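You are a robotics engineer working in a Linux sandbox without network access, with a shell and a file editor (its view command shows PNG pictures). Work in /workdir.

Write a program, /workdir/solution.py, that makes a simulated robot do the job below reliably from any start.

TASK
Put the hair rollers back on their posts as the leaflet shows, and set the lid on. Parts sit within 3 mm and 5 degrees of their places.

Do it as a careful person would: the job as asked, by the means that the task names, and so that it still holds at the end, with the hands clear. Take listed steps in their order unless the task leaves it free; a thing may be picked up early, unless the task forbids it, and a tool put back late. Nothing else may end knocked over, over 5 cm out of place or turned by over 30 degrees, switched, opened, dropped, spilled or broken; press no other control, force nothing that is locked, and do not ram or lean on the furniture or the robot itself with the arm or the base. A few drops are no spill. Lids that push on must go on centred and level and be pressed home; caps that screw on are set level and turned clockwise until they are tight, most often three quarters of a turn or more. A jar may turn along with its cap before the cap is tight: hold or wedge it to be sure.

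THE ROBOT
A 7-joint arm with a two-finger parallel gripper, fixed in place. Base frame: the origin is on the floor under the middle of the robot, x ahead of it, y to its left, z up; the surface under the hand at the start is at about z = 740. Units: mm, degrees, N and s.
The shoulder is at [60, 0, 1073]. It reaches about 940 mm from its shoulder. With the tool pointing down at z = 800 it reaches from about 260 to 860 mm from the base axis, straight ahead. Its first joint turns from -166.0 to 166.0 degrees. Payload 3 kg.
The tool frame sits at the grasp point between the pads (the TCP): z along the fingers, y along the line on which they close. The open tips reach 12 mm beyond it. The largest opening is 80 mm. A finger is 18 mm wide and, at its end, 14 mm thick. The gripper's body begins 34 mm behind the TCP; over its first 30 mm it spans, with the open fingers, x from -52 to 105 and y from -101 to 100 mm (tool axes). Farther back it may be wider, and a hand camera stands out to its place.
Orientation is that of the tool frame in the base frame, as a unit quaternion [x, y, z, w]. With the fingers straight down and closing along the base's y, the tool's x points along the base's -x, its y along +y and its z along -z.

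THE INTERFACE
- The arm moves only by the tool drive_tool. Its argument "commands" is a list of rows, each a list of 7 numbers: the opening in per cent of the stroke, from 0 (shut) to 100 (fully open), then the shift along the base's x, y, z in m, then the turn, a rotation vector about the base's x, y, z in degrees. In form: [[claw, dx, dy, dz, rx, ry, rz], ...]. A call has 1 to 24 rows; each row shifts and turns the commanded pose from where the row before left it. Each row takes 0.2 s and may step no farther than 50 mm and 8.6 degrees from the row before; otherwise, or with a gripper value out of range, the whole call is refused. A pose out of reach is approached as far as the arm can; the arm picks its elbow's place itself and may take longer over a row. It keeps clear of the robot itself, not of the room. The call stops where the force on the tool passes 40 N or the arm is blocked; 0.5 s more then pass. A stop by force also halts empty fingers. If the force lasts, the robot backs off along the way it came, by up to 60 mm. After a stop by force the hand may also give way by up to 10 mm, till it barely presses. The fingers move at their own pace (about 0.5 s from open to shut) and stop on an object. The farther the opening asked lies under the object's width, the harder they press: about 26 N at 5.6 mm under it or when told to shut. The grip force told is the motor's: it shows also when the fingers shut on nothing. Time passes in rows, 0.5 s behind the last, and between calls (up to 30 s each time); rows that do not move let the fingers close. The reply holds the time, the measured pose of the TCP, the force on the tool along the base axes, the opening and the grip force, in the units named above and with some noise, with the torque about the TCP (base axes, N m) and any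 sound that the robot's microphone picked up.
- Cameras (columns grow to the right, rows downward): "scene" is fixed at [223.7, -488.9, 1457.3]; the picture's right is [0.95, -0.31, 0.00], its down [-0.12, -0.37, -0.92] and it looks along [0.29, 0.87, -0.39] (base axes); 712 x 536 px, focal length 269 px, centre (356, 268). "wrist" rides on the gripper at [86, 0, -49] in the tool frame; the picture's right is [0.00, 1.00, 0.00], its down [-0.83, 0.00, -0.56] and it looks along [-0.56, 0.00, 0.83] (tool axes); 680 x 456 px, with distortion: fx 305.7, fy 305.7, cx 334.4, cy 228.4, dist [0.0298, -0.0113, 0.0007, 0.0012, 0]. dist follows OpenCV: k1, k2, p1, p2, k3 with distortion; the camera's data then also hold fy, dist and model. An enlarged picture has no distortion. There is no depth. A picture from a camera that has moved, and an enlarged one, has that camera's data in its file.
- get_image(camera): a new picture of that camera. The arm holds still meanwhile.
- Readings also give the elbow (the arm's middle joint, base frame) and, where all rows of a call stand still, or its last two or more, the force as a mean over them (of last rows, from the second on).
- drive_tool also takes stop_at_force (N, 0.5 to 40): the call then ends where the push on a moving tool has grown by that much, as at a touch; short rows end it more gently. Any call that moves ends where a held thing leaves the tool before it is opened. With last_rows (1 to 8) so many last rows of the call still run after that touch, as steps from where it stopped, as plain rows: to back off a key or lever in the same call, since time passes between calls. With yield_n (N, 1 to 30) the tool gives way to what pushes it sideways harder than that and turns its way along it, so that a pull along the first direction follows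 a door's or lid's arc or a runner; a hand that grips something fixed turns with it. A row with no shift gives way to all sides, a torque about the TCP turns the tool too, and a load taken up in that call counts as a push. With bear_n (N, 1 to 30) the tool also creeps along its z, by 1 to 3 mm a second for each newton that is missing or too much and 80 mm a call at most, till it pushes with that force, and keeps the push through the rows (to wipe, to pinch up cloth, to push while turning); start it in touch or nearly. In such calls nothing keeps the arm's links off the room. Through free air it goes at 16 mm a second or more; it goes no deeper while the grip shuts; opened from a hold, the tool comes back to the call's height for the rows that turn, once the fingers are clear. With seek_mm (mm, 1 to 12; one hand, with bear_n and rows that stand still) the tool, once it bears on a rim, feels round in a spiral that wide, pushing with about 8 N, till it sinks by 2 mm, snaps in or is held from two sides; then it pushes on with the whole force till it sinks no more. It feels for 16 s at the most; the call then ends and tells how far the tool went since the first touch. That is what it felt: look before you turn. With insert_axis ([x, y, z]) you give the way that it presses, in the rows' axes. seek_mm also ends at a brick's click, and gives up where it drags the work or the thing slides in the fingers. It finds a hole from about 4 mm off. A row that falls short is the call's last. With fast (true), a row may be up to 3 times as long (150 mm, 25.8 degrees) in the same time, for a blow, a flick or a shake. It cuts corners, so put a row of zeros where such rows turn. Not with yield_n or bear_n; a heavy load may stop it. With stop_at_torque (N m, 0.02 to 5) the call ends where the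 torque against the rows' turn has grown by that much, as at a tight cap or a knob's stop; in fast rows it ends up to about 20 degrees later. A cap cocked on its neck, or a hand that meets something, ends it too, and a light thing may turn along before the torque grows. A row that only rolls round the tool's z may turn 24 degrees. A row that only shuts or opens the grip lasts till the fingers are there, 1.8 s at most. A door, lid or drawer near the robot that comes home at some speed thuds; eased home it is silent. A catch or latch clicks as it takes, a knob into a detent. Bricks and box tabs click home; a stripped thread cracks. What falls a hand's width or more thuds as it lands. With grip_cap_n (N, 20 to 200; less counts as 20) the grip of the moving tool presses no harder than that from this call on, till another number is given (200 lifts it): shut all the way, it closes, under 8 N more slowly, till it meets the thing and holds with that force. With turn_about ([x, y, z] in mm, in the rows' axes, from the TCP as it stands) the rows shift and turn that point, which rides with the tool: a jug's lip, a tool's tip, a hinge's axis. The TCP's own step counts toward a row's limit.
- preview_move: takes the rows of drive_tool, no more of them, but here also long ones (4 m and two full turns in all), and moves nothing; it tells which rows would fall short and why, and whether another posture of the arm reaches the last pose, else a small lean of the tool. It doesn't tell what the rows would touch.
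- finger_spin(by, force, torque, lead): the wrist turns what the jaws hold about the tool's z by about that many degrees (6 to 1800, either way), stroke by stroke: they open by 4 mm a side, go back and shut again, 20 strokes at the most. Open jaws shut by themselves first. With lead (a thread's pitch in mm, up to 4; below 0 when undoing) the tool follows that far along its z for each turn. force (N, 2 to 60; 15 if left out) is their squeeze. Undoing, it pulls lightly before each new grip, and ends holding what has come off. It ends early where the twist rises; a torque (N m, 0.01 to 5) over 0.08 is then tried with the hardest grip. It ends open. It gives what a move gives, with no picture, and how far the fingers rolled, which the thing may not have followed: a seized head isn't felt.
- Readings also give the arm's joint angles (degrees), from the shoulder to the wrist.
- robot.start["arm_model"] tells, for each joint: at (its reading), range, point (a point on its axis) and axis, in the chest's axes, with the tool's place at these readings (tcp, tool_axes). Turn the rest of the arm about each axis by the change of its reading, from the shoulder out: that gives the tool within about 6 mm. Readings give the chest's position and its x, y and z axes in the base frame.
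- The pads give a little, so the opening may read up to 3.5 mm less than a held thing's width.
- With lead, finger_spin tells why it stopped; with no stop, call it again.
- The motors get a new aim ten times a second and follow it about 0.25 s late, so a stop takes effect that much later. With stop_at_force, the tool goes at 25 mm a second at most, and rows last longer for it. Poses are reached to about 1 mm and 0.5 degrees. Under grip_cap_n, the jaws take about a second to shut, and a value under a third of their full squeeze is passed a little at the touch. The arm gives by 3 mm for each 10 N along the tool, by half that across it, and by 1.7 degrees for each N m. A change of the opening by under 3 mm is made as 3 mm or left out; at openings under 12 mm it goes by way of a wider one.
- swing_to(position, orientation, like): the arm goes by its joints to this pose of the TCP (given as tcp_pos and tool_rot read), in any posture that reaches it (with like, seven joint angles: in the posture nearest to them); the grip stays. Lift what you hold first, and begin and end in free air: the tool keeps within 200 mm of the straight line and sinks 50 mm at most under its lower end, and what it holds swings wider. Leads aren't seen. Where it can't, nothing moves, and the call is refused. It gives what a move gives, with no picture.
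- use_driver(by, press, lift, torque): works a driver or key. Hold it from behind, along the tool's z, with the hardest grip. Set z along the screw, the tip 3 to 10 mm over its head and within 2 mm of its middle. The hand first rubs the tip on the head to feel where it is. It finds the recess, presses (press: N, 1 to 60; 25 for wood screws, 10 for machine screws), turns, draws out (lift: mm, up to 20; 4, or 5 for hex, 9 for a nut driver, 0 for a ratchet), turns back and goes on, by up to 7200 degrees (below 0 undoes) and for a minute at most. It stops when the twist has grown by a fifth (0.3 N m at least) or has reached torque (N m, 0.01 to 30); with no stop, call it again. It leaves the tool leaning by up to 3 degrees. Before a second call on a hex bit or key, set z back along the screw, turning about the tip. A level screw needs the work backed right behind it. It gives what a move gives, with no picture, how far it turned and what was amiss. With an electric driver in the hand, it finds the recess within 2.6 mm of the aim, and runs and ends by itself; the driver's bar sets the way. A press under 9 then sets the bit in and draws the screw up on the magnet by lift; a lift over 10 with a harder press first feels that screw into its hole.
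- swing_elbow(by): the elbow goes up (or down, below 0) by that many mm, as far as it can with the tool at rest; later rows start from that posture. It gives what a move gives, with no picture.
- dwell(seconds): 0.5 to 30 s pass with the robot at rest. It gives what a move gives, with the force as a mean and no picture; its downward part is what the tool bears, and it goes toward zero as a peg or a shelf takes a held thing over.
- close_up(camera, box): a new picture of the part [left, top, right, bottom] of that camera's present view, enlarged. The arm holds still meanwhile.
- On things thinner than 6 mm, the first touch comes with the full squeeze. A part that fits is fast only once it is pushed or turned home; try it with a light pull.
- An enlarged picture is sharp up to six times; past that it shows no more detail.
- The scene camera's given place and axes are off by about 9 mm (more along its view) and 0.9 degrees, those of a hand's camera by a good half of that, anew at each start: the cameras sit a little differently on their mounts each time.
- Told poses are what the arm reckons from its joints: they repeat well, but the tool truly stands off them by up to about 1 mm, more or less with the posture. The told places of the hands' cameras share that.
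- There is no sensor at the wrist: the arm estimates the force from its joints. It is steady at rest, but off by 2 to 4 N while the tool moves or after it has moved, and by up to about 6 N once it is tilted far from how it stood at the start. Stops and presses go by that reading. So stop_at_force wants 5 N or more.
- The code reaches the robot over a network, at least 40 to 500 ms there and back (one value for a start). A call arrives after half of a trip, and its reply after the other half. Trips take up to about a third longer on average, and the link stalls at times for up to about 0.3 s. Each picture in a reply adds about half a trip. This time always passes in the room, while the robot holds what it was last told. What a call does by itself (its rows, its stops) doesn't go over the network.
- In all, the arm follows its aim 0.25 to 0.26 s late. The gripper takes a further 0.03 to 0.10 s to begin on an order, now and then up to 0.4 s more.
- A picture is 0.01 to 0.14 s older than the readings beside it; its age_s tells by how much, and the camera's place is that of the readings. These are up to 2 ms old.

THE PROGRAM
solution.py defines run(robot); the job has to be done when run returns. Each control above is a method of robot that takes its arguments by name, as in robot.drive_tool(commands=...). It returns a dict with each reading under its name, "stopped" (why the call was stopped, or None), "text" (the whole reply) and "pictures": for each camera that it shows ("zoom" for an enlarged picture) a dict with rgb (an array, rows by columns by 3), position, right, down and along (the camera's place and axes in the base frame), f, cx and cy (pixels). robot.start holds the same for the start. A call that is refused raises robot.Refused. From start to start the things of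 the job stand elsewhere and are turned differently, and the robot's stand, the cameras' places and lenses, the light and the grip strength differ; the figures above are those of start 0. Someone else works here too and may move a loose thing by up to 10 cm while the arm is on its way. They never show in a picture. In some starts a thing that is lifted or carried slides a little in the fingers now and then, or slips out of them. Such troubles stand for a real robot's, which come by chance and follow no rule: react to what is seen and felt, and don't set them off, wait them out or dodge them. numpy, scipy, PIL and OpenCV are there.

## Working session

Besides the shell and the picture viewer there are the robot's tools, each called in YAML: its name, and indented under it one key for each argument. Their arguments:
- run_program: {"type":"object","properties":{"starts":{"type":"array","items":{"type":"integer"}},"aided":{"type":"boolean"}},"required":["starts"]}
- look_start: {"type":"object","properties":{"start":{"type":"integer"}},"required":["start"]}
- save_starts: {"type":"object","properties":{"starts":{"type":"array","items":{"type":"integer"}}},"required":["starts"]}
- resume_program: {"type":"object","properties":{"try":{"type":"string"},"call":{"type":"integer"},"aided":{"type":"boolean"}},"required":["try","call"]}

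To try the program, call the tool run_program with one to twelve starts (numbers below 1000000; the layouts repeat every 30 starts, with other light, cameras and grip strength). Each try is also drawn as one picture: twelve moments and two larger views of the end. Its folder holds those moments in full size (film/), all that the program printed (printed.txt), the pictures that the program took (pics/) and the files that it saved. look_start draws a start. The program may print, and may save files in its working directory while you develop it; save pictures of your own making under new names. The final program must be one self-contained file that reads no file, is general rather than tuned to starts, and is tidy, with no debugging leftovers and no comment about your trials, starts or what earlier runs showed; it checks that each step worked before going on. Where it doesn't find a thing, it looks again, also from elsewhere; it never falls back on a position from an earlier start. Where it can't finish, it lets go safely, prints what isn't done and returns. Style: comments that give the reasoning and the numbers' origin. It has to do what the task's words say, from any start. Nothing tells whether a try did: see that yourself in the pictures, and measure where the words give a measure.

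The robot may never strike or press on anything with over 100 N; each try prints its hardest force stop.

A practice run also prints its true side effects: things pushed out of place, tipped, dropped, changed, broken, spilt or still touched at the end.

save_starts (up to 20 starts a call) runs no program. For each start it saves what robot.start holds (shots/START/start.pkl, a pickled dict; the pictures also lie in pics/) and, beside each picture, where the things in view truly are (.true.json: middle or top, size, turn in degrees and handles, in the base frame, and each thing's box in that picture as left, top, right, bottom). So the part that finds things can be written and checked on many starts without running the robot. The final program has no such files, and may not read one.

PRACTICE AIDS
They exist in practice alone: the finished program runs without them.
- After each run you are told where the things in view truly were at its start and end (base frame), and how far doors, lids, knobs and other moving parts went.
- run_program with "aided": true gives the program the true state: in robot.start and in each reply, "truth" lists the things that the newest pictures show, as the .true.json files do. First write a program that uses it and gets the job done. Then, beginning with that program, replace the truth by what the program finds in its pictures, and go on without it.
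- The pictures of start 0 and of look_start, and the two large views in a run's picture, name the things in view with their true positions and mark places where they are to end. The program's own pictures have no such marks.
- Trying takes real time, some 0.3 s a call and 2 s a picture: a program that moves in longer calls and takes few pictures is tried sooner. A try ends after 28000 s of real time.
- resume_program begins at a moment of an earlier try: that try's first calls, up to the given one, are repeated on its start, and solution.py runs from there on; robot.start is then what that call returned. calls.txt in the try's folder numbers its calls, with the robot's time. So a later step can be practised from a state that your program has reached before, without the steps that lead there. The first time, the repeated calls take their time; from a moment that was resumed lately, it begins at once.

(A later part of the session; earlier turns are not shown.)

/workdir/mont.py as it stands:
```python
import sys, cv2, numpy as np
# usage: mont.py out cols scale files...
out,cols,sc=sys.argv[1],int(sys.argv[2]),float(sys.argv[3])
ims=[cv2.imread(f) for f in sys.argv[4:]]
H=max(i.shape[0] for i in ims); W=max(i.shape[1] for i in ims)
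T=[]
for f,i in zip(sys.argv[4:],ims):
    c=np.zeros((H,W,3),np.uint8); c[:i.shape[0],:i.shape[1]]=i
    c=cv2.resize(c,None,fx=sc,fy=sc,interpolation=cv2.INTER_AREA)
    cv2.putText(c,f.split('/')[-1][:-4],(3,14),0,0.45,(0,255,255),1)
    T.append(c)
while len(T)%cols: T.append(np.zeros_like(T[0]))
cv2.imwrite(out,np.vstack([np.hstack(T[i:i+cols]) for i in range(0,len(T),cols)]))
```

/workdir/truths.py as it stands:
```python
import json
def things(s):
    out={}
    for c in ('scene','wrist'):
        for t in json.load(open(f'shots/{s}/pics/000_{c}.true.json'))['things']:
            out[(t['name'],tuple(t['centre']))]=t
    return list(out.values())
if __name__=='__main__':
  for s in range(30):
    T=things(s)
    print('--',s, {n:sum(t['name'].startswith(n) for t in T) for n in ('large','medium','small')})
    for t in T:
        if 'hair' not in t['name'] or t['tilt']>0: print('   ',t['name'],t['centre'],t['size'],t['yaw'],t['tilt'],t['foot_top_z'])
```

View /workdir/v/b.png

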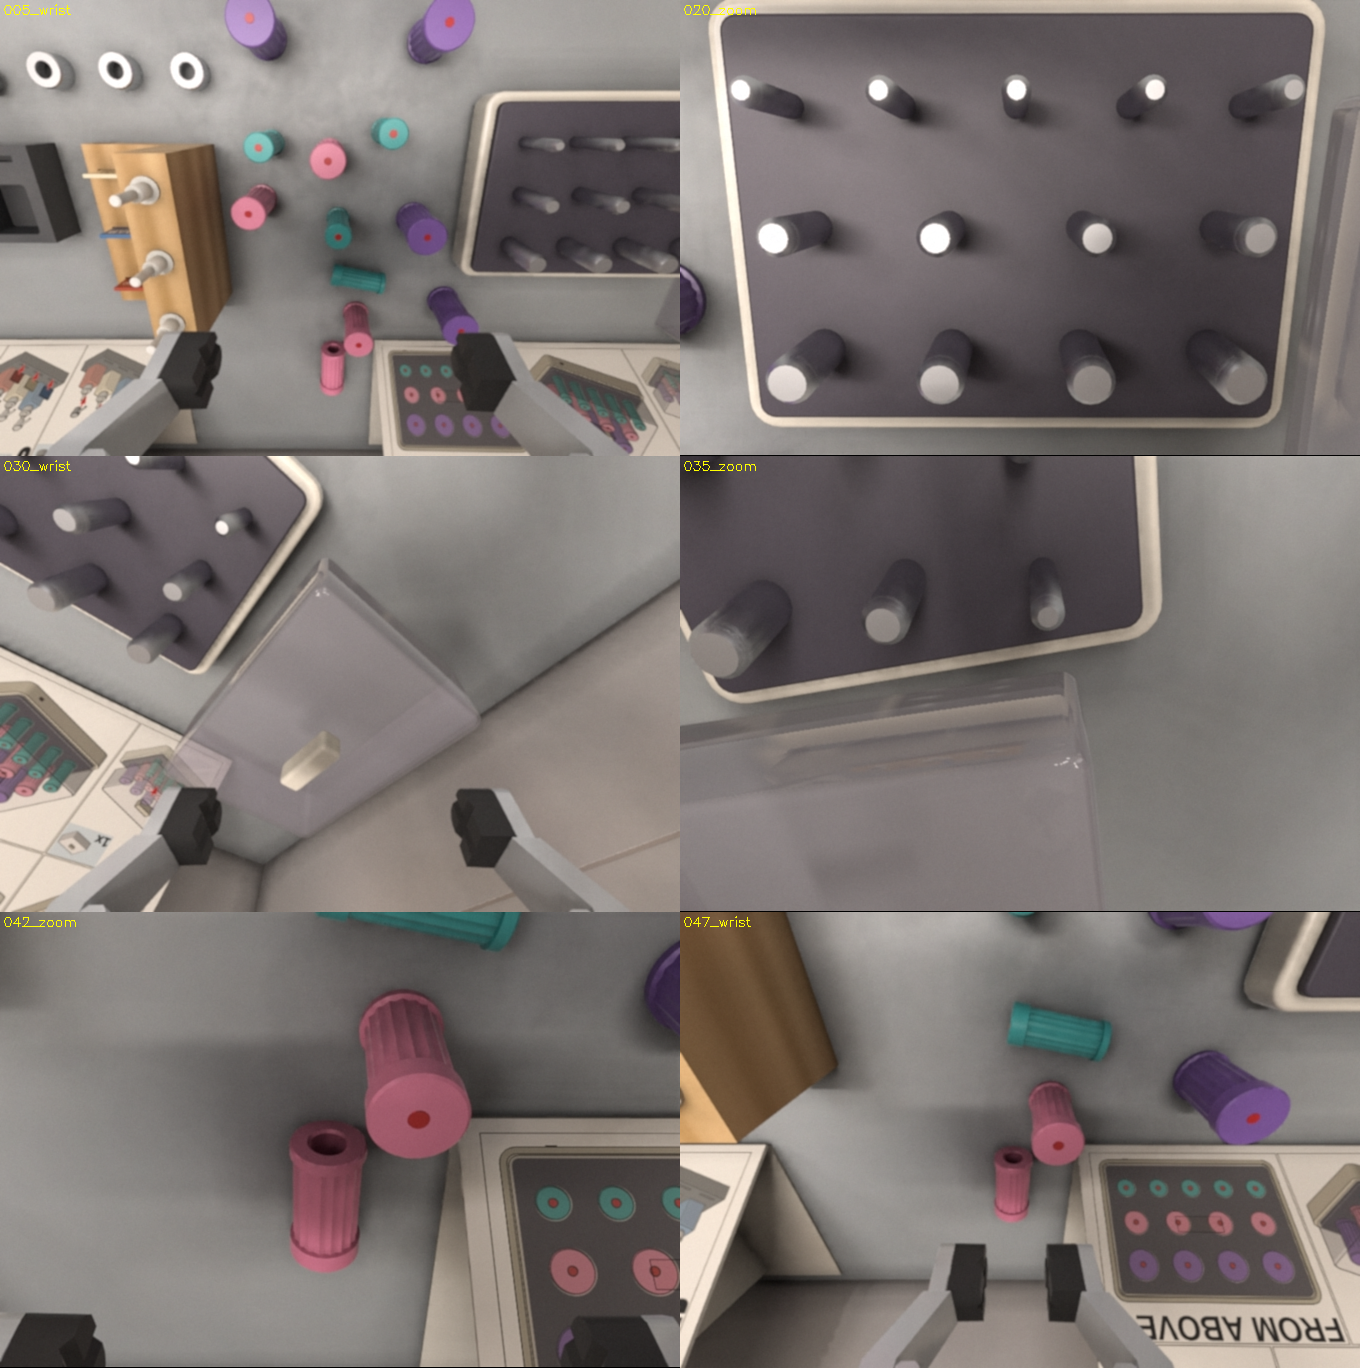

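```bash
cd /workdir; cat > geo.py <<'E'
import numpy as np, cv2, pickle
from scipy.spatial.transform import Rotation as R
class Cam:
    def __init__(s,pic,corr=None):
        s.rgb=pic['rgb']; s.p0=np.array(pic['position'],float)
        M=np.array([pic['right'],pic['down'],pic['along']],float).T
        u,_,vt=np.linalg.svd(M); s.R0=u@vt
        s.f=pic['f']; s.fy=pic.get('fy',s.f); s.cx=pic['cx']; s.cy=pic['cy']; s.dist=np.array(pic.get('dist',np.zeros(5)),float)
        s.set(np.zeros(6) if corr is None else corr)
    def set(s,c):
        s.p=s.p0+s.R0@c[:3]; s.R=s.R0@R.from_rotvec(c[3:6],degrees=True).as_matrix(); s.k=1+(c[6] if len(c)>6 else 0)
    def proj(s,P):
        q=(np.asarray(P,float)-s.p)@s.R
        x=q[...,0]/q[...,2]*s.k; y=q[...,1]/q[...,2]*s.k
        k1,k2,p1,p2,k3=s.dist; r=x*x+y*y; g=1+k1*r+k2*r*r
        xd=x*g+2*p1*x*y+p2*(r+2*x*x); yd=y*g+p1*(r+2*y*y)+2*p2*x*y
        return np.stack([s.f*xd+s.cx-.5,s.fy*yd+s.cy-.5],-1)
    def ray(s,uv):
        uv=np.asarray(uv,float); xd=(uv[...,0]+.5-s.cx)/s.f; yd=(uv[...,1]+.5-s.cy)/s.fy
        x,y=xd,yd; k1,k2,p1,p2,k3=s.dist
        for _ in range(6):
            r=x*x+y*y; g=1+k1*r+k2*r*r
            x,y=(xd-2*p1*x*y-p2*(r+2*x*x))/g,(yd-p1*(r+2*y*y)-2*p2*x*y)/g
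        return np.stack([x/s.k,y/s.k,np.ones_like(x)],-1)@s.R.T
    def on(s,uv,z):
        d=s.ray(uv); return s.p+d*((z-s.p[2])/d[...,2])[...,None]
    def ortho(s,x0,x1,y0,y1,z,res):
        X,Y=np.meshgrid(np.arange(x0,x1,res),np.arange(y0,y1,res))
        uv=s.proj(np.stack([X,Y,np.full_like(X,z,dtype=float)],-1)).astype(np.float32)
        return cv2.remap(s.rgb,uv[...,0],uv[...,1],cv2.INTER_LINEAR)
def load(run):
    s,log=pickle.load(open(f'runs/{run}/log.pkl','rb'))
    return s,[(a,list(b['pictures'].values())[0]) for a,b in log]
E
cat > ba.py <<'E'
from geo import *
from truths import things
from scipy.optimize import least_squares
s,log=load('005_start1')
T=[t for t in things(1) if 'hair' in t['name'] and t['tilt']==0]
P0=np.array([[*t['centre'][:2],802] for t in T],float)
cams=[Cam(p) for a,p in log]
obs=[]
for i,c in enumerate(cams):
    if i>=24 and i<30: continue
    im=c.rgb.astype(float)
    for j,P in enumerate(P0):
        q=(P-c.p)@c.R
        if q[2]<30 or abs(q[0]/q[2])>1.3 or abs(q[1]/q[2])>1: continue
        uv=c.proj(P); rad=c.f/q[2]*9
        if not(rad<uv[0]<im.shape[1]-rad and rad<uv[1]<im.shape[0]-rad): continue
        # red blob nearest
        red=(im[...,0]-np.maximum(im[...,1],im[...,2]))/(im[...,0]+10)
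        x0,y0=int(uv[0]-rad),int(uv[1]-rad); w=red[y0:int(uv[1]+rad),x0:int(uv[0]+rad)]
        med=np.median(w); mx=w.max()
        if mx-med<0.15 or mx<0.25: continue
        m=(w>(mx+med)/2).astype(np.uint8); n,l,st,ce=cv2.connectedComponentsWithStats(m)
        k=l.flat[w.argmax()]
        if st[k,0]==0 or st[k,1]==0 or st[k,0]+st[k,2]==w.shape[1] or st[k,1]+st[k,3]==w.shape[0]: continue
        obs.append((i,j,ce[k]+[x0,y0],np.sqrt(st[k,4]/np.pi)*q[2]/c.f))
print(len(obs),np.median([o[3] for o in obs]))
def res(x,usef=True):
    for c in cams: c.set(x[:7]*[1,1,1,1,1,1,usef])
    P=x[7:].reshape(-1,3); out=[]
    for i,j,uv,_ in obs:
        c=cams[i]; out.append((c.proj(P[j])-uv)*((P[j]-c.p)@c.R)[2]/c.f)
    return np.r_[np.ravel(out),(P-P0).ravel()*0.001]
for usef in (True,False):
    r=least_squares(res,np.r_[np.zeros(7),P0.ravel()],loss='soft_l1',f_scale=.3,args=(usef,),x_scale=np.r_[1,1,1,.2,.2,.2,.003,np.ones(P0.size)])
    print(r.x[:7].round(3)); print((r.x[7:].reshape(-1,3)-P0).round(1).T)
    e=r.fun[:2*len(obs)].reshape(-1,2); print('rms',np.median(np.hypot(*e.T)))
for i in range(len(cams)):
    k=[n for n,o in enumerate(obs) if o[0]==i]
    if k: print(i,len(k),np.median(e[k],0).round(2),e[k].std(0).round(2))
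np.save('v/corr1.npy',r.x[:6])
for a,p in log[:8:2]:
    Rt=R.from_quat(a['tool_rot']).as_matrix(); c=Cam(p)
    print(((c.p0-a['tcp_pos'])@Rt).round(2),R.from_matrix(Rt.T@c.R0).as_euler('xyz',degrees=True).round(2),p['age_s'])
E
python3 ba.py
```

```text
76 3.1185618751205926
[-3.660e-01 -2.220e+00 -7.263e+00 -4.050e-01 -2.720e-01 -1.280e-01
  4.000e-03]
[[-0.3 -0.1  0.1  0.  -0.2 -0.6  0.2  0.  -0.2 -0.5  0. ]
 [-1.1 -1.  -2.  -1.7 -1.5 -1.9 -1.9  0.  -1.7 -1.6 -2. ]
 [ 0.9  1.4  0.8  0.7  0.8  0.9  0.6  0.   0.8  0.9  0.9]]
rms 0.13739162980832376
[-0.369 -2.228 -6.149 -0.39  -0.266 -0.117  0.069]
[[-0.2 -0.1  0.1  0.1 -0.2 -0.6  0.2  0.  -0.2 -0.5 -0. ]
 [-1.  -0.9 -2.  -1.7 -1.4 -1.8 -1.9 -0.  -1.6 -1.5 -2. ]
 [ 0.8  1.3  0.6  0.5  0.6  0.8  0.5  0.   0.7  0.7  0.8]]
rms 0.15543637805872745
0 10 [-0.36 -0.12] [0.18 0.18]
1 6 [0.14 0.08] [0.06 0.12]
2 10 [0.01 0.01] [0.04 0.09]
3 6 [0.06 0.15] [0.03 0.08]
4 5 [-0.12 -0.2 ] [0.08 0.1 ]
5 4 [-0.03  0.05] [0.03 0.03]
6 9 [ 0.04 -0.07] [0.07 0.17]
7 4 [0.06 0.1 ] [0.02 0.14]
8 2 [-0.12 -0.22] [0.02 0.12]
10 1 [-0.24  0.43] [0. 0.]
14 5 [-0.01 -0.  ] [0.08 0.08]
22 2 [0.17 0.12] [0.08 0.1 ]
23 1 [-0.16  0.01] [0. 0.]
30 4 [0.18 0.03] [0.12 0.07]
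32 7 [0.12 0.09] [0.14 0.13]
[ 85.9   -1.17 -49.95] [-34.29   0.14  89.96] 0.031
[ 86.17  -1.04 -49.3 ] [-3.423e+01 -3.000e-02  9.007e+01] 0.022
[ 85.12  -0.76 -49.55] [-34.21   0.16  89.88] 0.034
[ 86.65  -0.62 -49.25] [-34.22  -0.11  89.97] 0.053
```

```bash
cd /workdir; cat > m1.py <<'E'
from geo import *
from scipy.optimize import least_squares
s,log=load('005_start1'); corr=np.load('v/corr1.npy')
cams=[Cam(p,corr) for a,p in log]
res=0.25
c=cams[11]
o=c.ortho(530,740,245,515,829,res)
g=cv2.cvtColor(o,cv2.COLOR_RGB2GRAY).astype(np.float32)
def disc(c,x,y,z,r0):
    # radial edge fit
    g=cv2.cvtColor(c.rgb,cv2.COLOR_RGB2GRAY).astype(np.float32)
    for it in range(4):
        a=np.linspace(0,2*np.pi,48,endpoint=False); rr=np.arange(r0-2,r0+2,.1)
        P=np.stack([x+np.cos(a)[:,None]*rr,y+np.sin(a)[:,None]*rr,np.full((48,len(rr)),z)],-1)
        uv=c.proj(P).astype(np.float32); v=cv2.remap(g,uv[...,0],uv[...,1],cv2.INTER_LINEAR)
        d=-np.gradient(cv2.GaussianBlur(v,(7,1),0),axis=1); r=rr[d.argmax(1)]
        f=least_squares(lambda q:q[0]*np.cos(a)+q[1]*np.sin(a)+q[2]-r,[0,0,r0],loss='cauchy',f_scale=.15).x
        x+=f[0];y+=f[1];r0=f[2]
    return x,y,r0
init=[(778,384),(945,383),(1091,381),(1245,380),(773,238),(935,238),(1098,237),(1260,237),(741,90),(878,90),(1016,90),(1155,90),(1293,90)]
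init[0]=(787,384);init[1]=(940,383)
PP=[]
for k,(u,v) in enumerate(init):
    P=c.on([u-680,v],829); r0=7 if k<4 else 5 if k<8 else 3
    x,y,r=disc(c,P[0],P[1],829,r0)
    A=[];b=[]
    for i in (8,9,10,11,12,13,14,15):
        ci=cams[i]; uv=ci.proj([x,y,829])
        if not(20<uv[0]<660 and 20<uv[1]<(320 if i%2==0 else 440)): continue
        xi,yi,ri=disc(ci,x,y,829,r); d=np.array([xi,yi,829])-ci.p; d/=np.linalg.norm(d)
        M=np.eye(3)-np.outer(d,d); A.append(M); b.append(M@ci.p)
    A=np.vstack(A);b=np.concatenate(b); X=np.linalg.lstsq(A,b,rcond=None)[0]
    print(k,(X-[635,380,0]).round(2),round(r,2),len(b)//3,np.abs(A@X-b).max().round(2)); PP.append(X)
o1=c.ortho(530,740,245,515,829,.4); o2=c.ortho(530,740,245,515,779,.4)
cv2.imwrite('v/c.png',np.hstack([o1,o2])[...,::-1])
E
python3 m1.py
```

```text
0 [ 50.8  -85.04 829.34] 7.1 5 0.23
1 [ 51.19 -29.28 828.49] 7.44 7 0.77
2 [ 51.51  26.55 828.81] 7.47 7 1.13
3 [ 50.89  82.61 827.97] 9.05 6 1.59
4 [ -2.16 -85.02 829.58] 5.14 7 0.27
5 [ -2.09 -29.12 829.48] 5.16 8 0.29
6 [ -2.04  26.73 829.01] 5.1 8 0.58
7 [ -2.02  83.05 828.44] 5.07 6 0.36
8 [-50.12 -90.85 829.83] 3.14 6 0.28
9 [-50.01 -46.04 829.68] 3.14 8 0.23
10 [-50.12  -1.09 829.34] 3.12 8 0.24
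11 [-50.05  43.82 829.24] 3.1 8 0.36
12 [-50.7   88.46 829.91] 3.13 5 1.36
```

View /workdir/v/c.png

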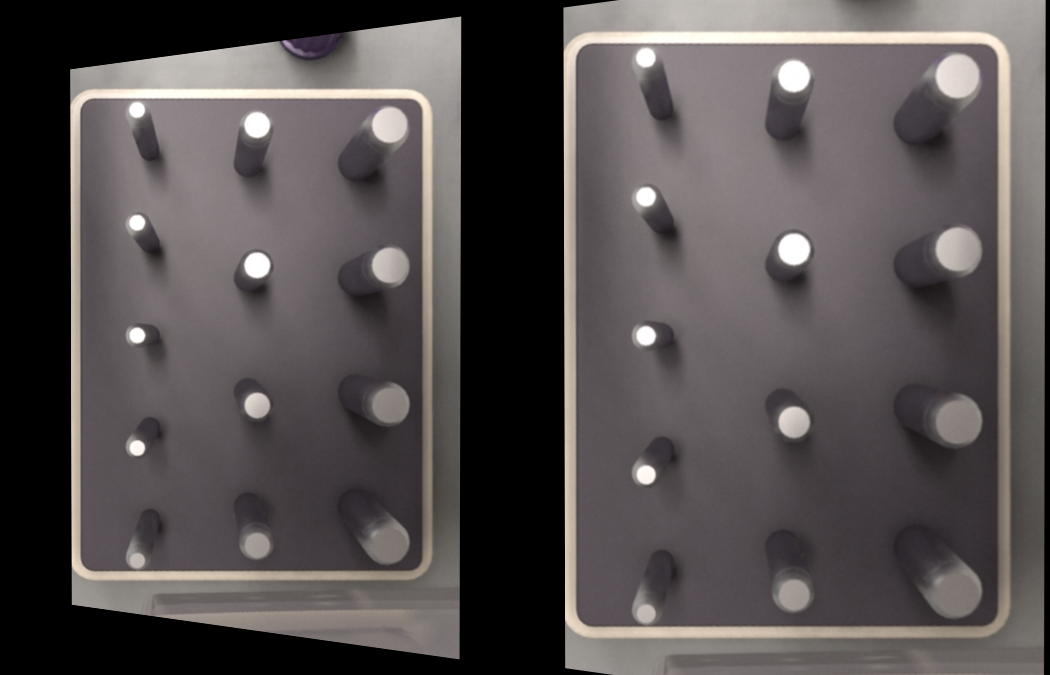

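```bash
cd /workdir; cat > m2.py <<'E'
from geo import *
from scipy.optimize import least_squares
s,log=load('005_start1'); corr=np.load('v/corr1.npy')
cams=[Cam(p,corr) for a,p in log]
# deck edges: for each view and side, find dark->bright edge at z=779
for name,ax,sg,h,span in (('+x',0,1,84.5,90),('-x',0,-1,84.5,90),('+y',1,1,116.5,60),('-y',1,-1,116.5,60)):
    rows=[]
    for i in (0,2,3,6,8,9,10,11,12,13,14,15,16,18,19,20,21):
        c=cams[i]; g=cv2.cvtColor(c.rgb,cv2.COLOR_RGB2GRAY).astype(np.float32)
        t=np.linspace(-span,span,60); rr=np.arange(h-8,h+8,.1)
        P=np.zeros((60,len(rr),3)); P[...,ax]=sg*rr; P[...,1-ax]=t[:,None]; P+=[635,379,779]
        uv=c.proj(P).astype(np.float32); ok=((uv>2)&(uv<[678,330 if i%2==0 else 450])).all((1,2))
        if ok.sum()<15: continue
        v=cv2.remap(g,uv[...,0],uv[...,1],cv2.INTER_LINEAR)[ok]
        d=np.gradient(cv2.GaussianBlur(v,(11,1),0),axis=1); r=np.median(rr[d.argmax(1)])
        sl=(r-sg*(c.p[ax]-[635,379][ax]))/(c.p[2]-779)
        rows.append((round(sl,2),round(r,2),i))
    print(name,[(float(a),float(b)) for a,b,c in sorted(rows)])
def plane(c,o,a,b,na,nb,res):
    A,B=np.meshgrid(np.arange(-na,na,res),np.arange(-nb,nb,res))
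    uv=c.proj(np.array(o)+A[...,None]*a+B[...,None]*b).astype(np.float32)
    im=cv2.remap(c.rgb,uv[...,0],uv[...,1],cv2.INTER_CUBIC)
    for k in np.arange(-100,101,10):
        cv2.line(im,(int((k+na)/res),0),(int((k+na)/res),8 if k else 20),(255,255,0)); cv2.line(im,(0,int((k+nb)/res)),(8 if k else 20,int((k+nb)/res)),(255,255,0))
    return im
c=cams[22]; o=np.array([743,143.5,752.9]); ax=np.array([np.cos(np.radians(79)),np.sin(np.radians(79)),0]); v=o-c.p; n=np.cross(ax,v); n/=np.linalg.norm(n)
i1=plane(c,o,ax,n,40,25,.125)
c=cams[23]; o=np.array([842,115.3,755.7]); i2=plane(c,o,np.array([0,1,0]),np.array([0,0,-1]),40,25,.125)
c=cams[16]; i3=plane(c,[698,611,838],np.array([1,0,0]),np.array([0,1,0]),40,25,.125)
c=cams[18]; i4=plane(c,[698,611,838],np.array([1,0,0]),np.array([0,0,-1]),40,25,.125)
cv2.imwrite('v/c.png',np.vstack([np.hstack([i1,i2]),np.hstack([i3,i4])])[...,::-1])
E
python3 m2.py
```

```text
+x [(0.4, 84.0), (0.4, 84.0), (0.44, 84.3), (0.44, 84.4), (0.52, 84.95), (0.58, 84.9), (0.58, 84.9), (0.6, 84.5), (0.85, 84.6), (0.94, 85.0), (0.94, 85.1), (1.07, 86.45), (1.22, 86.0)]
-x [(-0.44, 85.0), (-0.24, 85.3), (-0.24, 85.5), (-0.19, 85.1), (-0.18, 85.0), (0.05, 84.1), (0.15, 84.6), (0.17, 84.4), (0.17, 84.5), (0.19, 84.0), (0.24, 84.8), (0.3, 84.5), (0.3, 84.6)]
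+y [(-0.02, 116.1), (-0.02, 116.2), (-0.02, 116.35), (0.16, 116.3), (0.38, 115.7), (0.38, 115.8), (0.44, 116.4), (0.44, 116.45), (0.52, 116.3), (0.52, 116.5), (0.91, 116.0), (0.91, 116.1), (1.38, 119.2)]
-y [(-0.97, 120.25), (-0.52, 117.75), (-0.48, 118.1), (-0.48, 118.5), (0.44, 116.7), (0.44, 116.8), (0.52, 116.9), (0.52, 117.3), (0.87, 117.15), (0.87, 117.3), (1.36, 118.7)]
```

View /workdir/v/c.png

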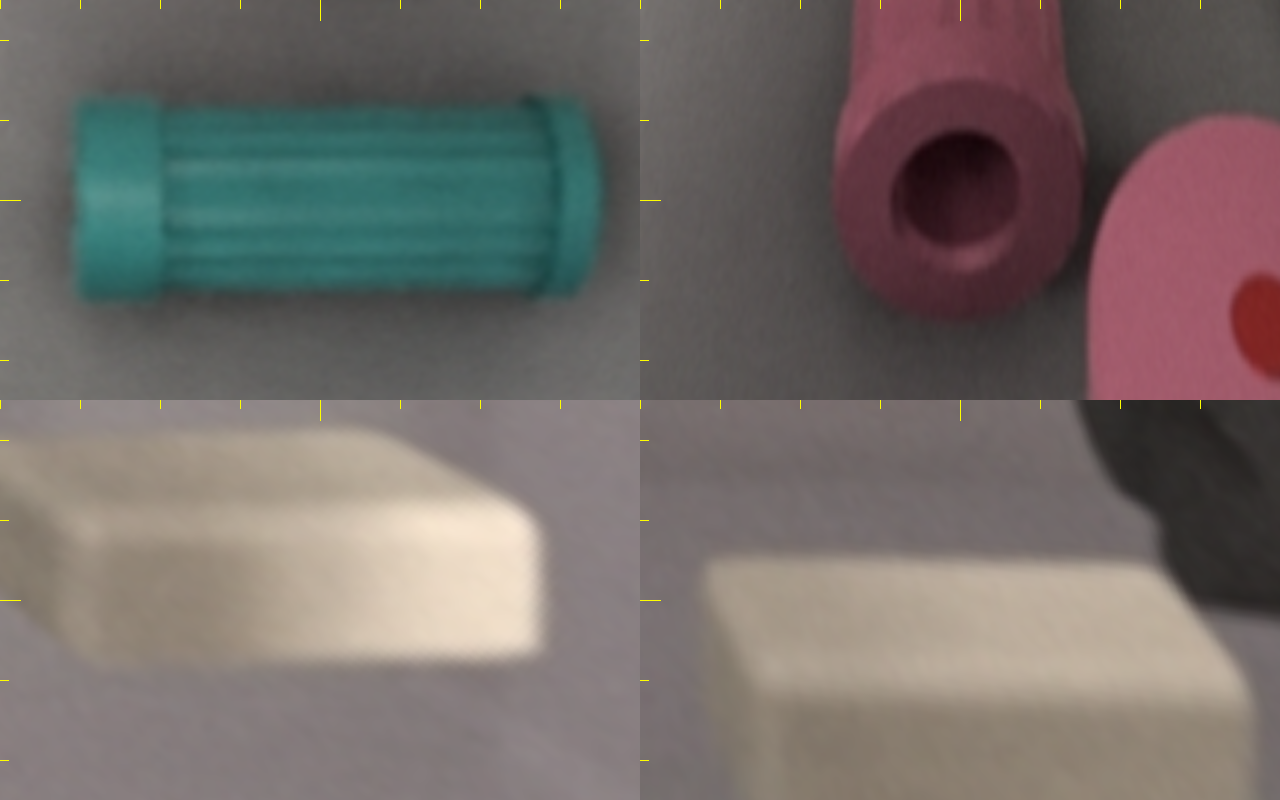

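```bash
cd /workdir
cat > m3.py <<'E'
from geo import *
s,log=load('005_start1'); corr=np.load('v/corr1.npy')
cams=[Cam(p,corr) for a,p in log]
def grid(im,x0,y0,res):
    im=im.copy()
    for k in range(-1000,1300,100):
        u=int((k-x0)/res); v=int((k-y0)/res)
        cv2.line(im,(u,0),(u,im.shape[0]),(255,255,0),1); cv2.putText(im,str(k),(u+2,12),0,.4,(255,0,0))
        cv2.line(im,(0,v),(im.shape[1],v),(255,255,0),1); cv2.putText(im,str(k),(2,v-2),0,.4,(255,0,0))
    return im
a=[grid(c.ortho(450,1150,-150,850,740,1.5),450,-150,1.5) for c in (cams[2],cams[30],cams[16])]
b=np.hstack([cams[30].rgb,cams[0].rgb]); a=np.hstack(a)
cv2.imwrite('v/c.png',np.vstack([a[:,:1360],b])[...,::-1])
E
python3 m3.py
```

```text
(no output)
```

View /workdir/v/c.png

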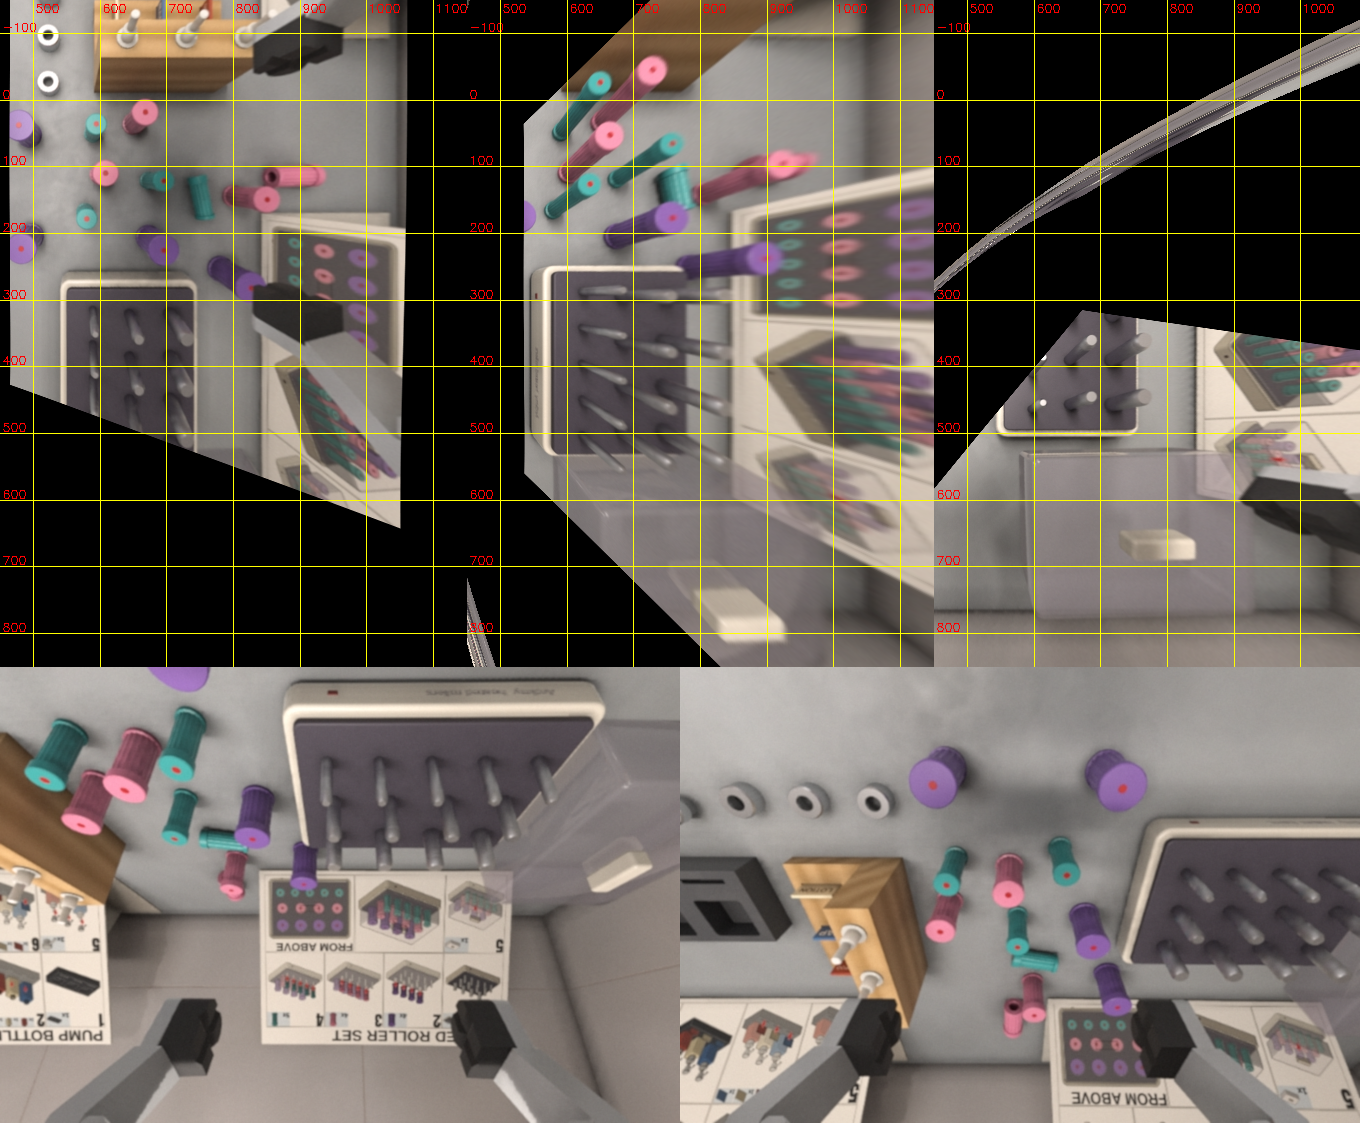

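```bash
cd /workdir; cat > m4.py <<'E'
from geo import *
from truths import things
s,log=load('005_start1'); corr=np.load('v/corr1.npy')
cams=[Cam(p,corr) for a,p in log]
c=cams[30]
for uv in [(260,204),(513,205)]: print(c.on(uv,740.5).round())
for uv,y in [((260.5,376),169),((509,376),589)]:
    d=c.ray(uv); print((c.p+d*(y-c.p[1])/d[1]).round())
print('back wall',c.on((200,246),740).round(),c.on((530,247),740).round())
def tri(*o):
    A=[];b=[]
    for c,uv in o:
        d=c.ray(uv); d/=np.linalg.norm(d); M=np.eye(3)-np.outer(d,d); A.append(M); b.append(M@c.p)
    return np.linalg.lstsq(np.vstack(A),np.concatenate(b),rcond=None)[0].round()
print('stand top corner',tri((cams[2],(165,153)),(cams[0],(165,226))), cams[2].on((214,144),740).round(), cams[2].on((231,291),740).round())
# heater frames of all layouts
H={}
for k in range(30):
    T=things(k); lid=[t for t in T if 'lid' in t['name']][0]
    yaw={7:45,23:45,17:90}.get(k,0)
    h=[t for t in T if 'heater' in t['name']]
    H[k]=h[0]['centre'][:2] if h else None
print(H)
E
python3 m4.py
python3 mont.py v/c.png 3 0.65 shots/{7,23,17,0,21,9}/pics/000_scene.png
```

```text
[849. 167. 740.]
[851. 597. 740.]
[ 979.  169. 1005.]
[ 974.  589. 1001.]
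back wall [1042.  -12.  740.] [1040.  733.  740.]
stand top corner [591. -35. 811.] [591. -11. 740.] [769. -13. 740.]
{0: [635.0, 330.0], 1: None, 2: [635.0, 380.0], 3: None, 4: None, 5: None, 6: None, 7: [428.0, 541.0], 8: None, 9: [635.0, 430.0], 10: None, 11: [635.0, 380.0], 12: None, 13: None, 14: None, 15: None, 16: [635.0, 330.0], 17: None, 18: [635.0, 330.0], 19: [635.0, 430.0], 20: None, 21: [635.0, 430.0], 22: [635.0, 330.0], 23: None, 24: None, 25: None, 26: [635.0, 430.0], 27: [635.0, 380.0], 28: None, 29: None}
```

View /workdir/v/c.png

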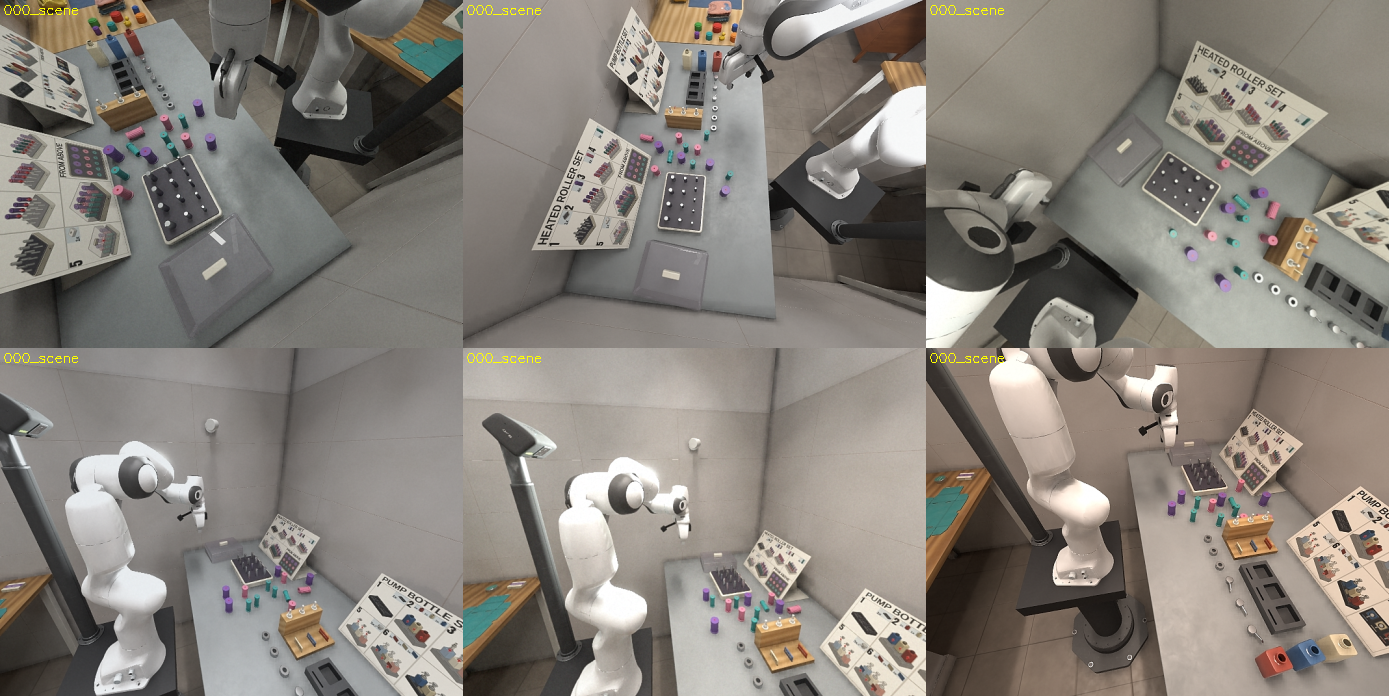

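```bash
cd /workdir
cat > solution.py <<'E'
import numpy as np, pickle
from scipy.spatial.transform import Rotation as R
DOWN=R.from_quat([0,1,0,0])
def ori(yaw,lean=0):
    return R.from_euler('z',yaw,degrees=True)*R.from_euler('y',-lean,degrees=True)*DOWN
def run(robot):
    s=robot.start
    st={'p':np.array(s['tcp_pos']),'R':R.from_quat(s['tool_rot']),'r':s}
    log=[]
    sc=s['pictures']['scene']
    def go(p,Rt,claw=100):
        p=np.array(p,float)
        d=p-st['p']; rv=(Rt*st['R'].inv()).as_rotvec(degrees=True)
        n=int(max(1,np.ceil(np.linalg.norm(d)/45),np.ceil(np.linalg.norm(rv)/8)))
        rows=[[claw,*(d/n/1000),*(rv/n)]]*n
        while rows:
            r=robot.drive_tool(commands=[list(map(float,x)) for x in rows[:24]]); rows=rows[24:]
        st.update(p=p,R=Rt,r=r)
    def shot(P,half):
        q=np.array([sc['right'],sc['down'],sc['along']])@(np.array(P)-sc['position'])
        u,v=sc['cx']+sc['f']*q[0]/q[2],sc['cy']+sc['f']*q[1]/q[2]; h=half*sc['f']/q[2]
        r=robot.close_up(camera='scene',box=[int(u-h),int(v-h),int(u+h),int(v+h)])
        log.append((st['r'],r))
    for yaw in (0,90,-45):
        go([400,100,1150],ori(yaw)); shot([400,100,1260],170)
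    go([400,100,1150],ori(0),30); shot([400,100,1180],80)
    go([400,100,1150],ori(90),30); shot([400,100,1180],80)
    go([400,100,1150],ori(-90),30); shot([400,100,1260],170)
    pickle.dump((s,log),open('log.pkl','wb'))
    print('done')
E
```

```text
(no output)
```

run_program:
  starts: [1]

```text
start 1: the program crashed; ended at 2 s after 2 calls; force stops 0; side effects: none; picture: runs/006_start1/film.png
truly, at the start (base frame, mm): large hair roller middle [497.0, 204.0, 771.0], turned 57.0 degrees; large hair roller middle [494.0, 53.0, 771.0], turned 63.0 degrees; large hair roller middle [671.0, 207.0, 771.0], turned 63.0 degrees; large hair roller middle [778.0, 253.0, 771.0], turned 88.0 degrees; medium hair roller middle [600.0, 112.0, 771.0], turned 28.0 degrees; medium hair roller middle [649.0, 38.0, 771.0], turned 100.0 degrees; medium hair roller middle [797.0, 145.0, 771.0], turned 83.0 degrees; medium hair roller middle [873.0, 116.0, 755.0], turned 88.0 degrees; small hair roller middle [359.0, 225.0, 771.0], turned 66.0 degrees; small hair roller middle [577.0, 168.0, 771.0], turned 81.0 degrees; small hair roller middle [589.0, 52.0, 771.0], turned -116.0 degrees; small hair roller middle [671.0, 122.0, 771.0], turned 85.0 degrees; small hair roller middle [743.0, 145.0, 752.0], turned -11.0 degrees; clear lid middle [698.0, 612.0, 789.0], turned -1.0 degrees; white pump middle [618.0, -30.0, 812.0], turned 90.0 degrees; screw collar middle [524.0, -86.0, 748.0], turned 90.0 degrees
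truly, at the end (base frame, mm): large hair roller middle [497.0, 204.0, 771.0], turned 57.0 degrees; large hair roller middle [494.0, 53.0, 771.0], turned 63.0 degrees; large hair roller middle [671.0, 207.0, 771.0], turned 63.0 degrees; large hair roller middle [778.0, 253.0, 771.0], turned 88.0 degrees; medium hair roller middle [600.0, 112.0, 771.0], turned 28.0 degrees; medium hair roller middle [649.0, 38.0, 771.0], turned 100.0 degrees; medium hair roller middle [797.0, 145.0, 771.0], turned 83.0 degrees; medium hair roller middle [873.0, 116.0, 755.0], turned 88.0 degrees; small hair roller middle [359.0, 225.0, 771.0], turned 66.0 degrees; small hair roller middle [577.0, 168.0, 771.0], turned 81.0 degrees; small hair roller middle [589.0, 52.0, 771.0], turned -116.0 degrees; small hair roller middle [671.0, 122.0, 771.0], turned 85.0 degrees; small hair roller middle [743.0, 145.0, 752.0], turned -11.0 degrees; clear lid middle [698.0, 612.0, 789.0], turned -1.0 degrees; white pump middle [618.0, -30.0, 812.0], turned 90.0 degrees; screw collar middle [524.0, -20.0, 748.0], turned 90.0 degrees
Traceback (most recent call last):
  File "solution.py", line 25, in run
    go([400,100,1150],ori(yaw)); shot([400,100,1260],170)
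                                 ~~~~^^^^^^^^^^^^^^^^^^^^
  File "solution.py", line 22, in shot
    r=robot.close_up(camera='scene',box=[int(u-h),int(v-h),int(u+h),int(v+h)])
Refused: -288 is not a number from 0 to 536
```

```bash
cd /workdir; sed -i 's/\[400,100,1150\]/[450,150,1200]/g; s/\[400,100,1260\]/[450,150,1310]/g; s/\[400,100,1180\]/[450,150,1230]/g' solution.py
```

```text
(no output)
```

run_program:
  starts: [0]

```text
start 0: the program ran to its end; ended at 21 s after 12 calls; force stops 0; side effects: none; picture: runs/007_start0/film.png
truly, at the start (base frame, mm): large hair roller middle [431.0, 187.0, 771.0], turned 70.0 degrees; large hair roller middle [421.0, 106.0, 771.0], turned 81.0 degrees; large hair roller middle [783.0, 252.0, 771.0], turned 91.0 degrees; large hair roller middle [919.0, 133.0, 771.0], turned 117.0 degrees; medium hair roller middle [527.0, 161.0, 771.0], turned 72.0 degrees; medium hair roller middle [697.0, -2.0, 771.0], turned 77.0 degrees; medium hair roller middle [785.0, 188.0, 771.0], turned 118.0 degrees; medium hair roller middle [845.0, 87.0, 755.0], turned 80.0 degrees; small hair roller middle [510.0, 76.0, 771.0], turned 99.0 degrees; small hair roller middle [664.0, 161.0, 771.0], turned 93.0 degrees; small hair roller middle [559.0, 87.0, 771.0], turned 99.0 degrees; small hair roller middle [674.0, 110.0, 771.0], turned 59.0 degrees; small hair roller middle [732.0, 81.0, 752.0], turned -18.0 degrees; clear lid middle [536.0, 593.0, 789.0], turned 6.0 degrees; roller heater middle [635.0, 330.0, 784.0], turned -90.0 degrees
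truly, at the end (base frame, mm): large hair roller middle [431.0, 187.0, 771.0], turned 70.0 degrees; large hair roller middle [421.0, 106.0, 771.0], turned 81.0 degrees; large hair roller middle [783.0, 252.0, 771.0], turned 91.0 degrees; large hair roller middle [919.0, 133.0, 771.0], turned 117.0 degrees; medium hair roller middle [527.0, 161.0, 771.0], turned 72.0 degrees; medium hair roller middle [697.0, -2.0, 771.0], turned 77.0 degrees; medium hair roller middle [785.0, 188.0, 771.0], turned 118.0 degrees; medium hair roller middle [845.0, 87.0, 755.0], turned 80.0 degrees; small hair roller middle [510.0, 76.0, 771.0], turned 99.0 degrees; small hair roller middle [664.0, 161.0, 771.0], turned 93.0 degrees; small hair roller middle [559.0, 87.0, 771.0], turned 99.0 degrees; small hair roller middle [674.0, 110.0, 771.0], turned 59.0 degrees; small hair roller middle [732.0, 81.0, 752.0], turned -18.0 degrees; clear lid middle [536.0, 593.0, 789.0], turned 6.0 degrees
done
```

```bash
cd /workdir; cat > m5.py <<'E'
from geo import *
s,log=load('007_start0')
ims=[]
for k,(a,p) in enumerate(log):
    c=Cam(p); Rt=R.from_quat(a['tool_rot']).as_matrix(); o=np.array(a['tcp_pos'])
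    ax=Rt[:,0] if k in (0,3) else Rt[:,1]
    if k==2: continue
    res,na,lo,hi=(0.66,150,-30,300) if k not in (3,4) else (0.33,75,-30,135)
    A,B=np.meshgrid(np.arange(-na,na,res),np.arange(hi,lo,-res))
    uv=c.proj(o+A[...,None]*ax+B[...,None]*np.array([0,0,1])).astype(np.float32)
    im=cv2.remap(c.rgb,uv[...,0],uv[...,1],cv2.INTER_CUBIC)
    st=50 if res>.5 else 20
    for t in range(-200,301,st):
        u=int((t+na)/res); v=int((hi-t)/res)
        cv2.line(im,(u,0),(u,600),(255,255,0)); cv2.line(im,(0,v),(600,v),(255,255,0))
        cv2.putText(im,str(t),(u+1,12),0,.4,(255,0,0)); cv2.putText(im,str(t),(1,v-1),0,.4,(255,0,0))
    ims.append(im)
ims.append(cv2.resize(log[2][1]['rgb'][:,110:600],ims[0].shape[1::-1]))
cv2.imwrite('v/c.png',np.vstack([np.hstack([ims[0],ims[1],ims[4]]),np.hstack([ims[2],ims[3],ims[5]])])[...,::-1])
E
python3 m5.py
```

```text
(no output)
```

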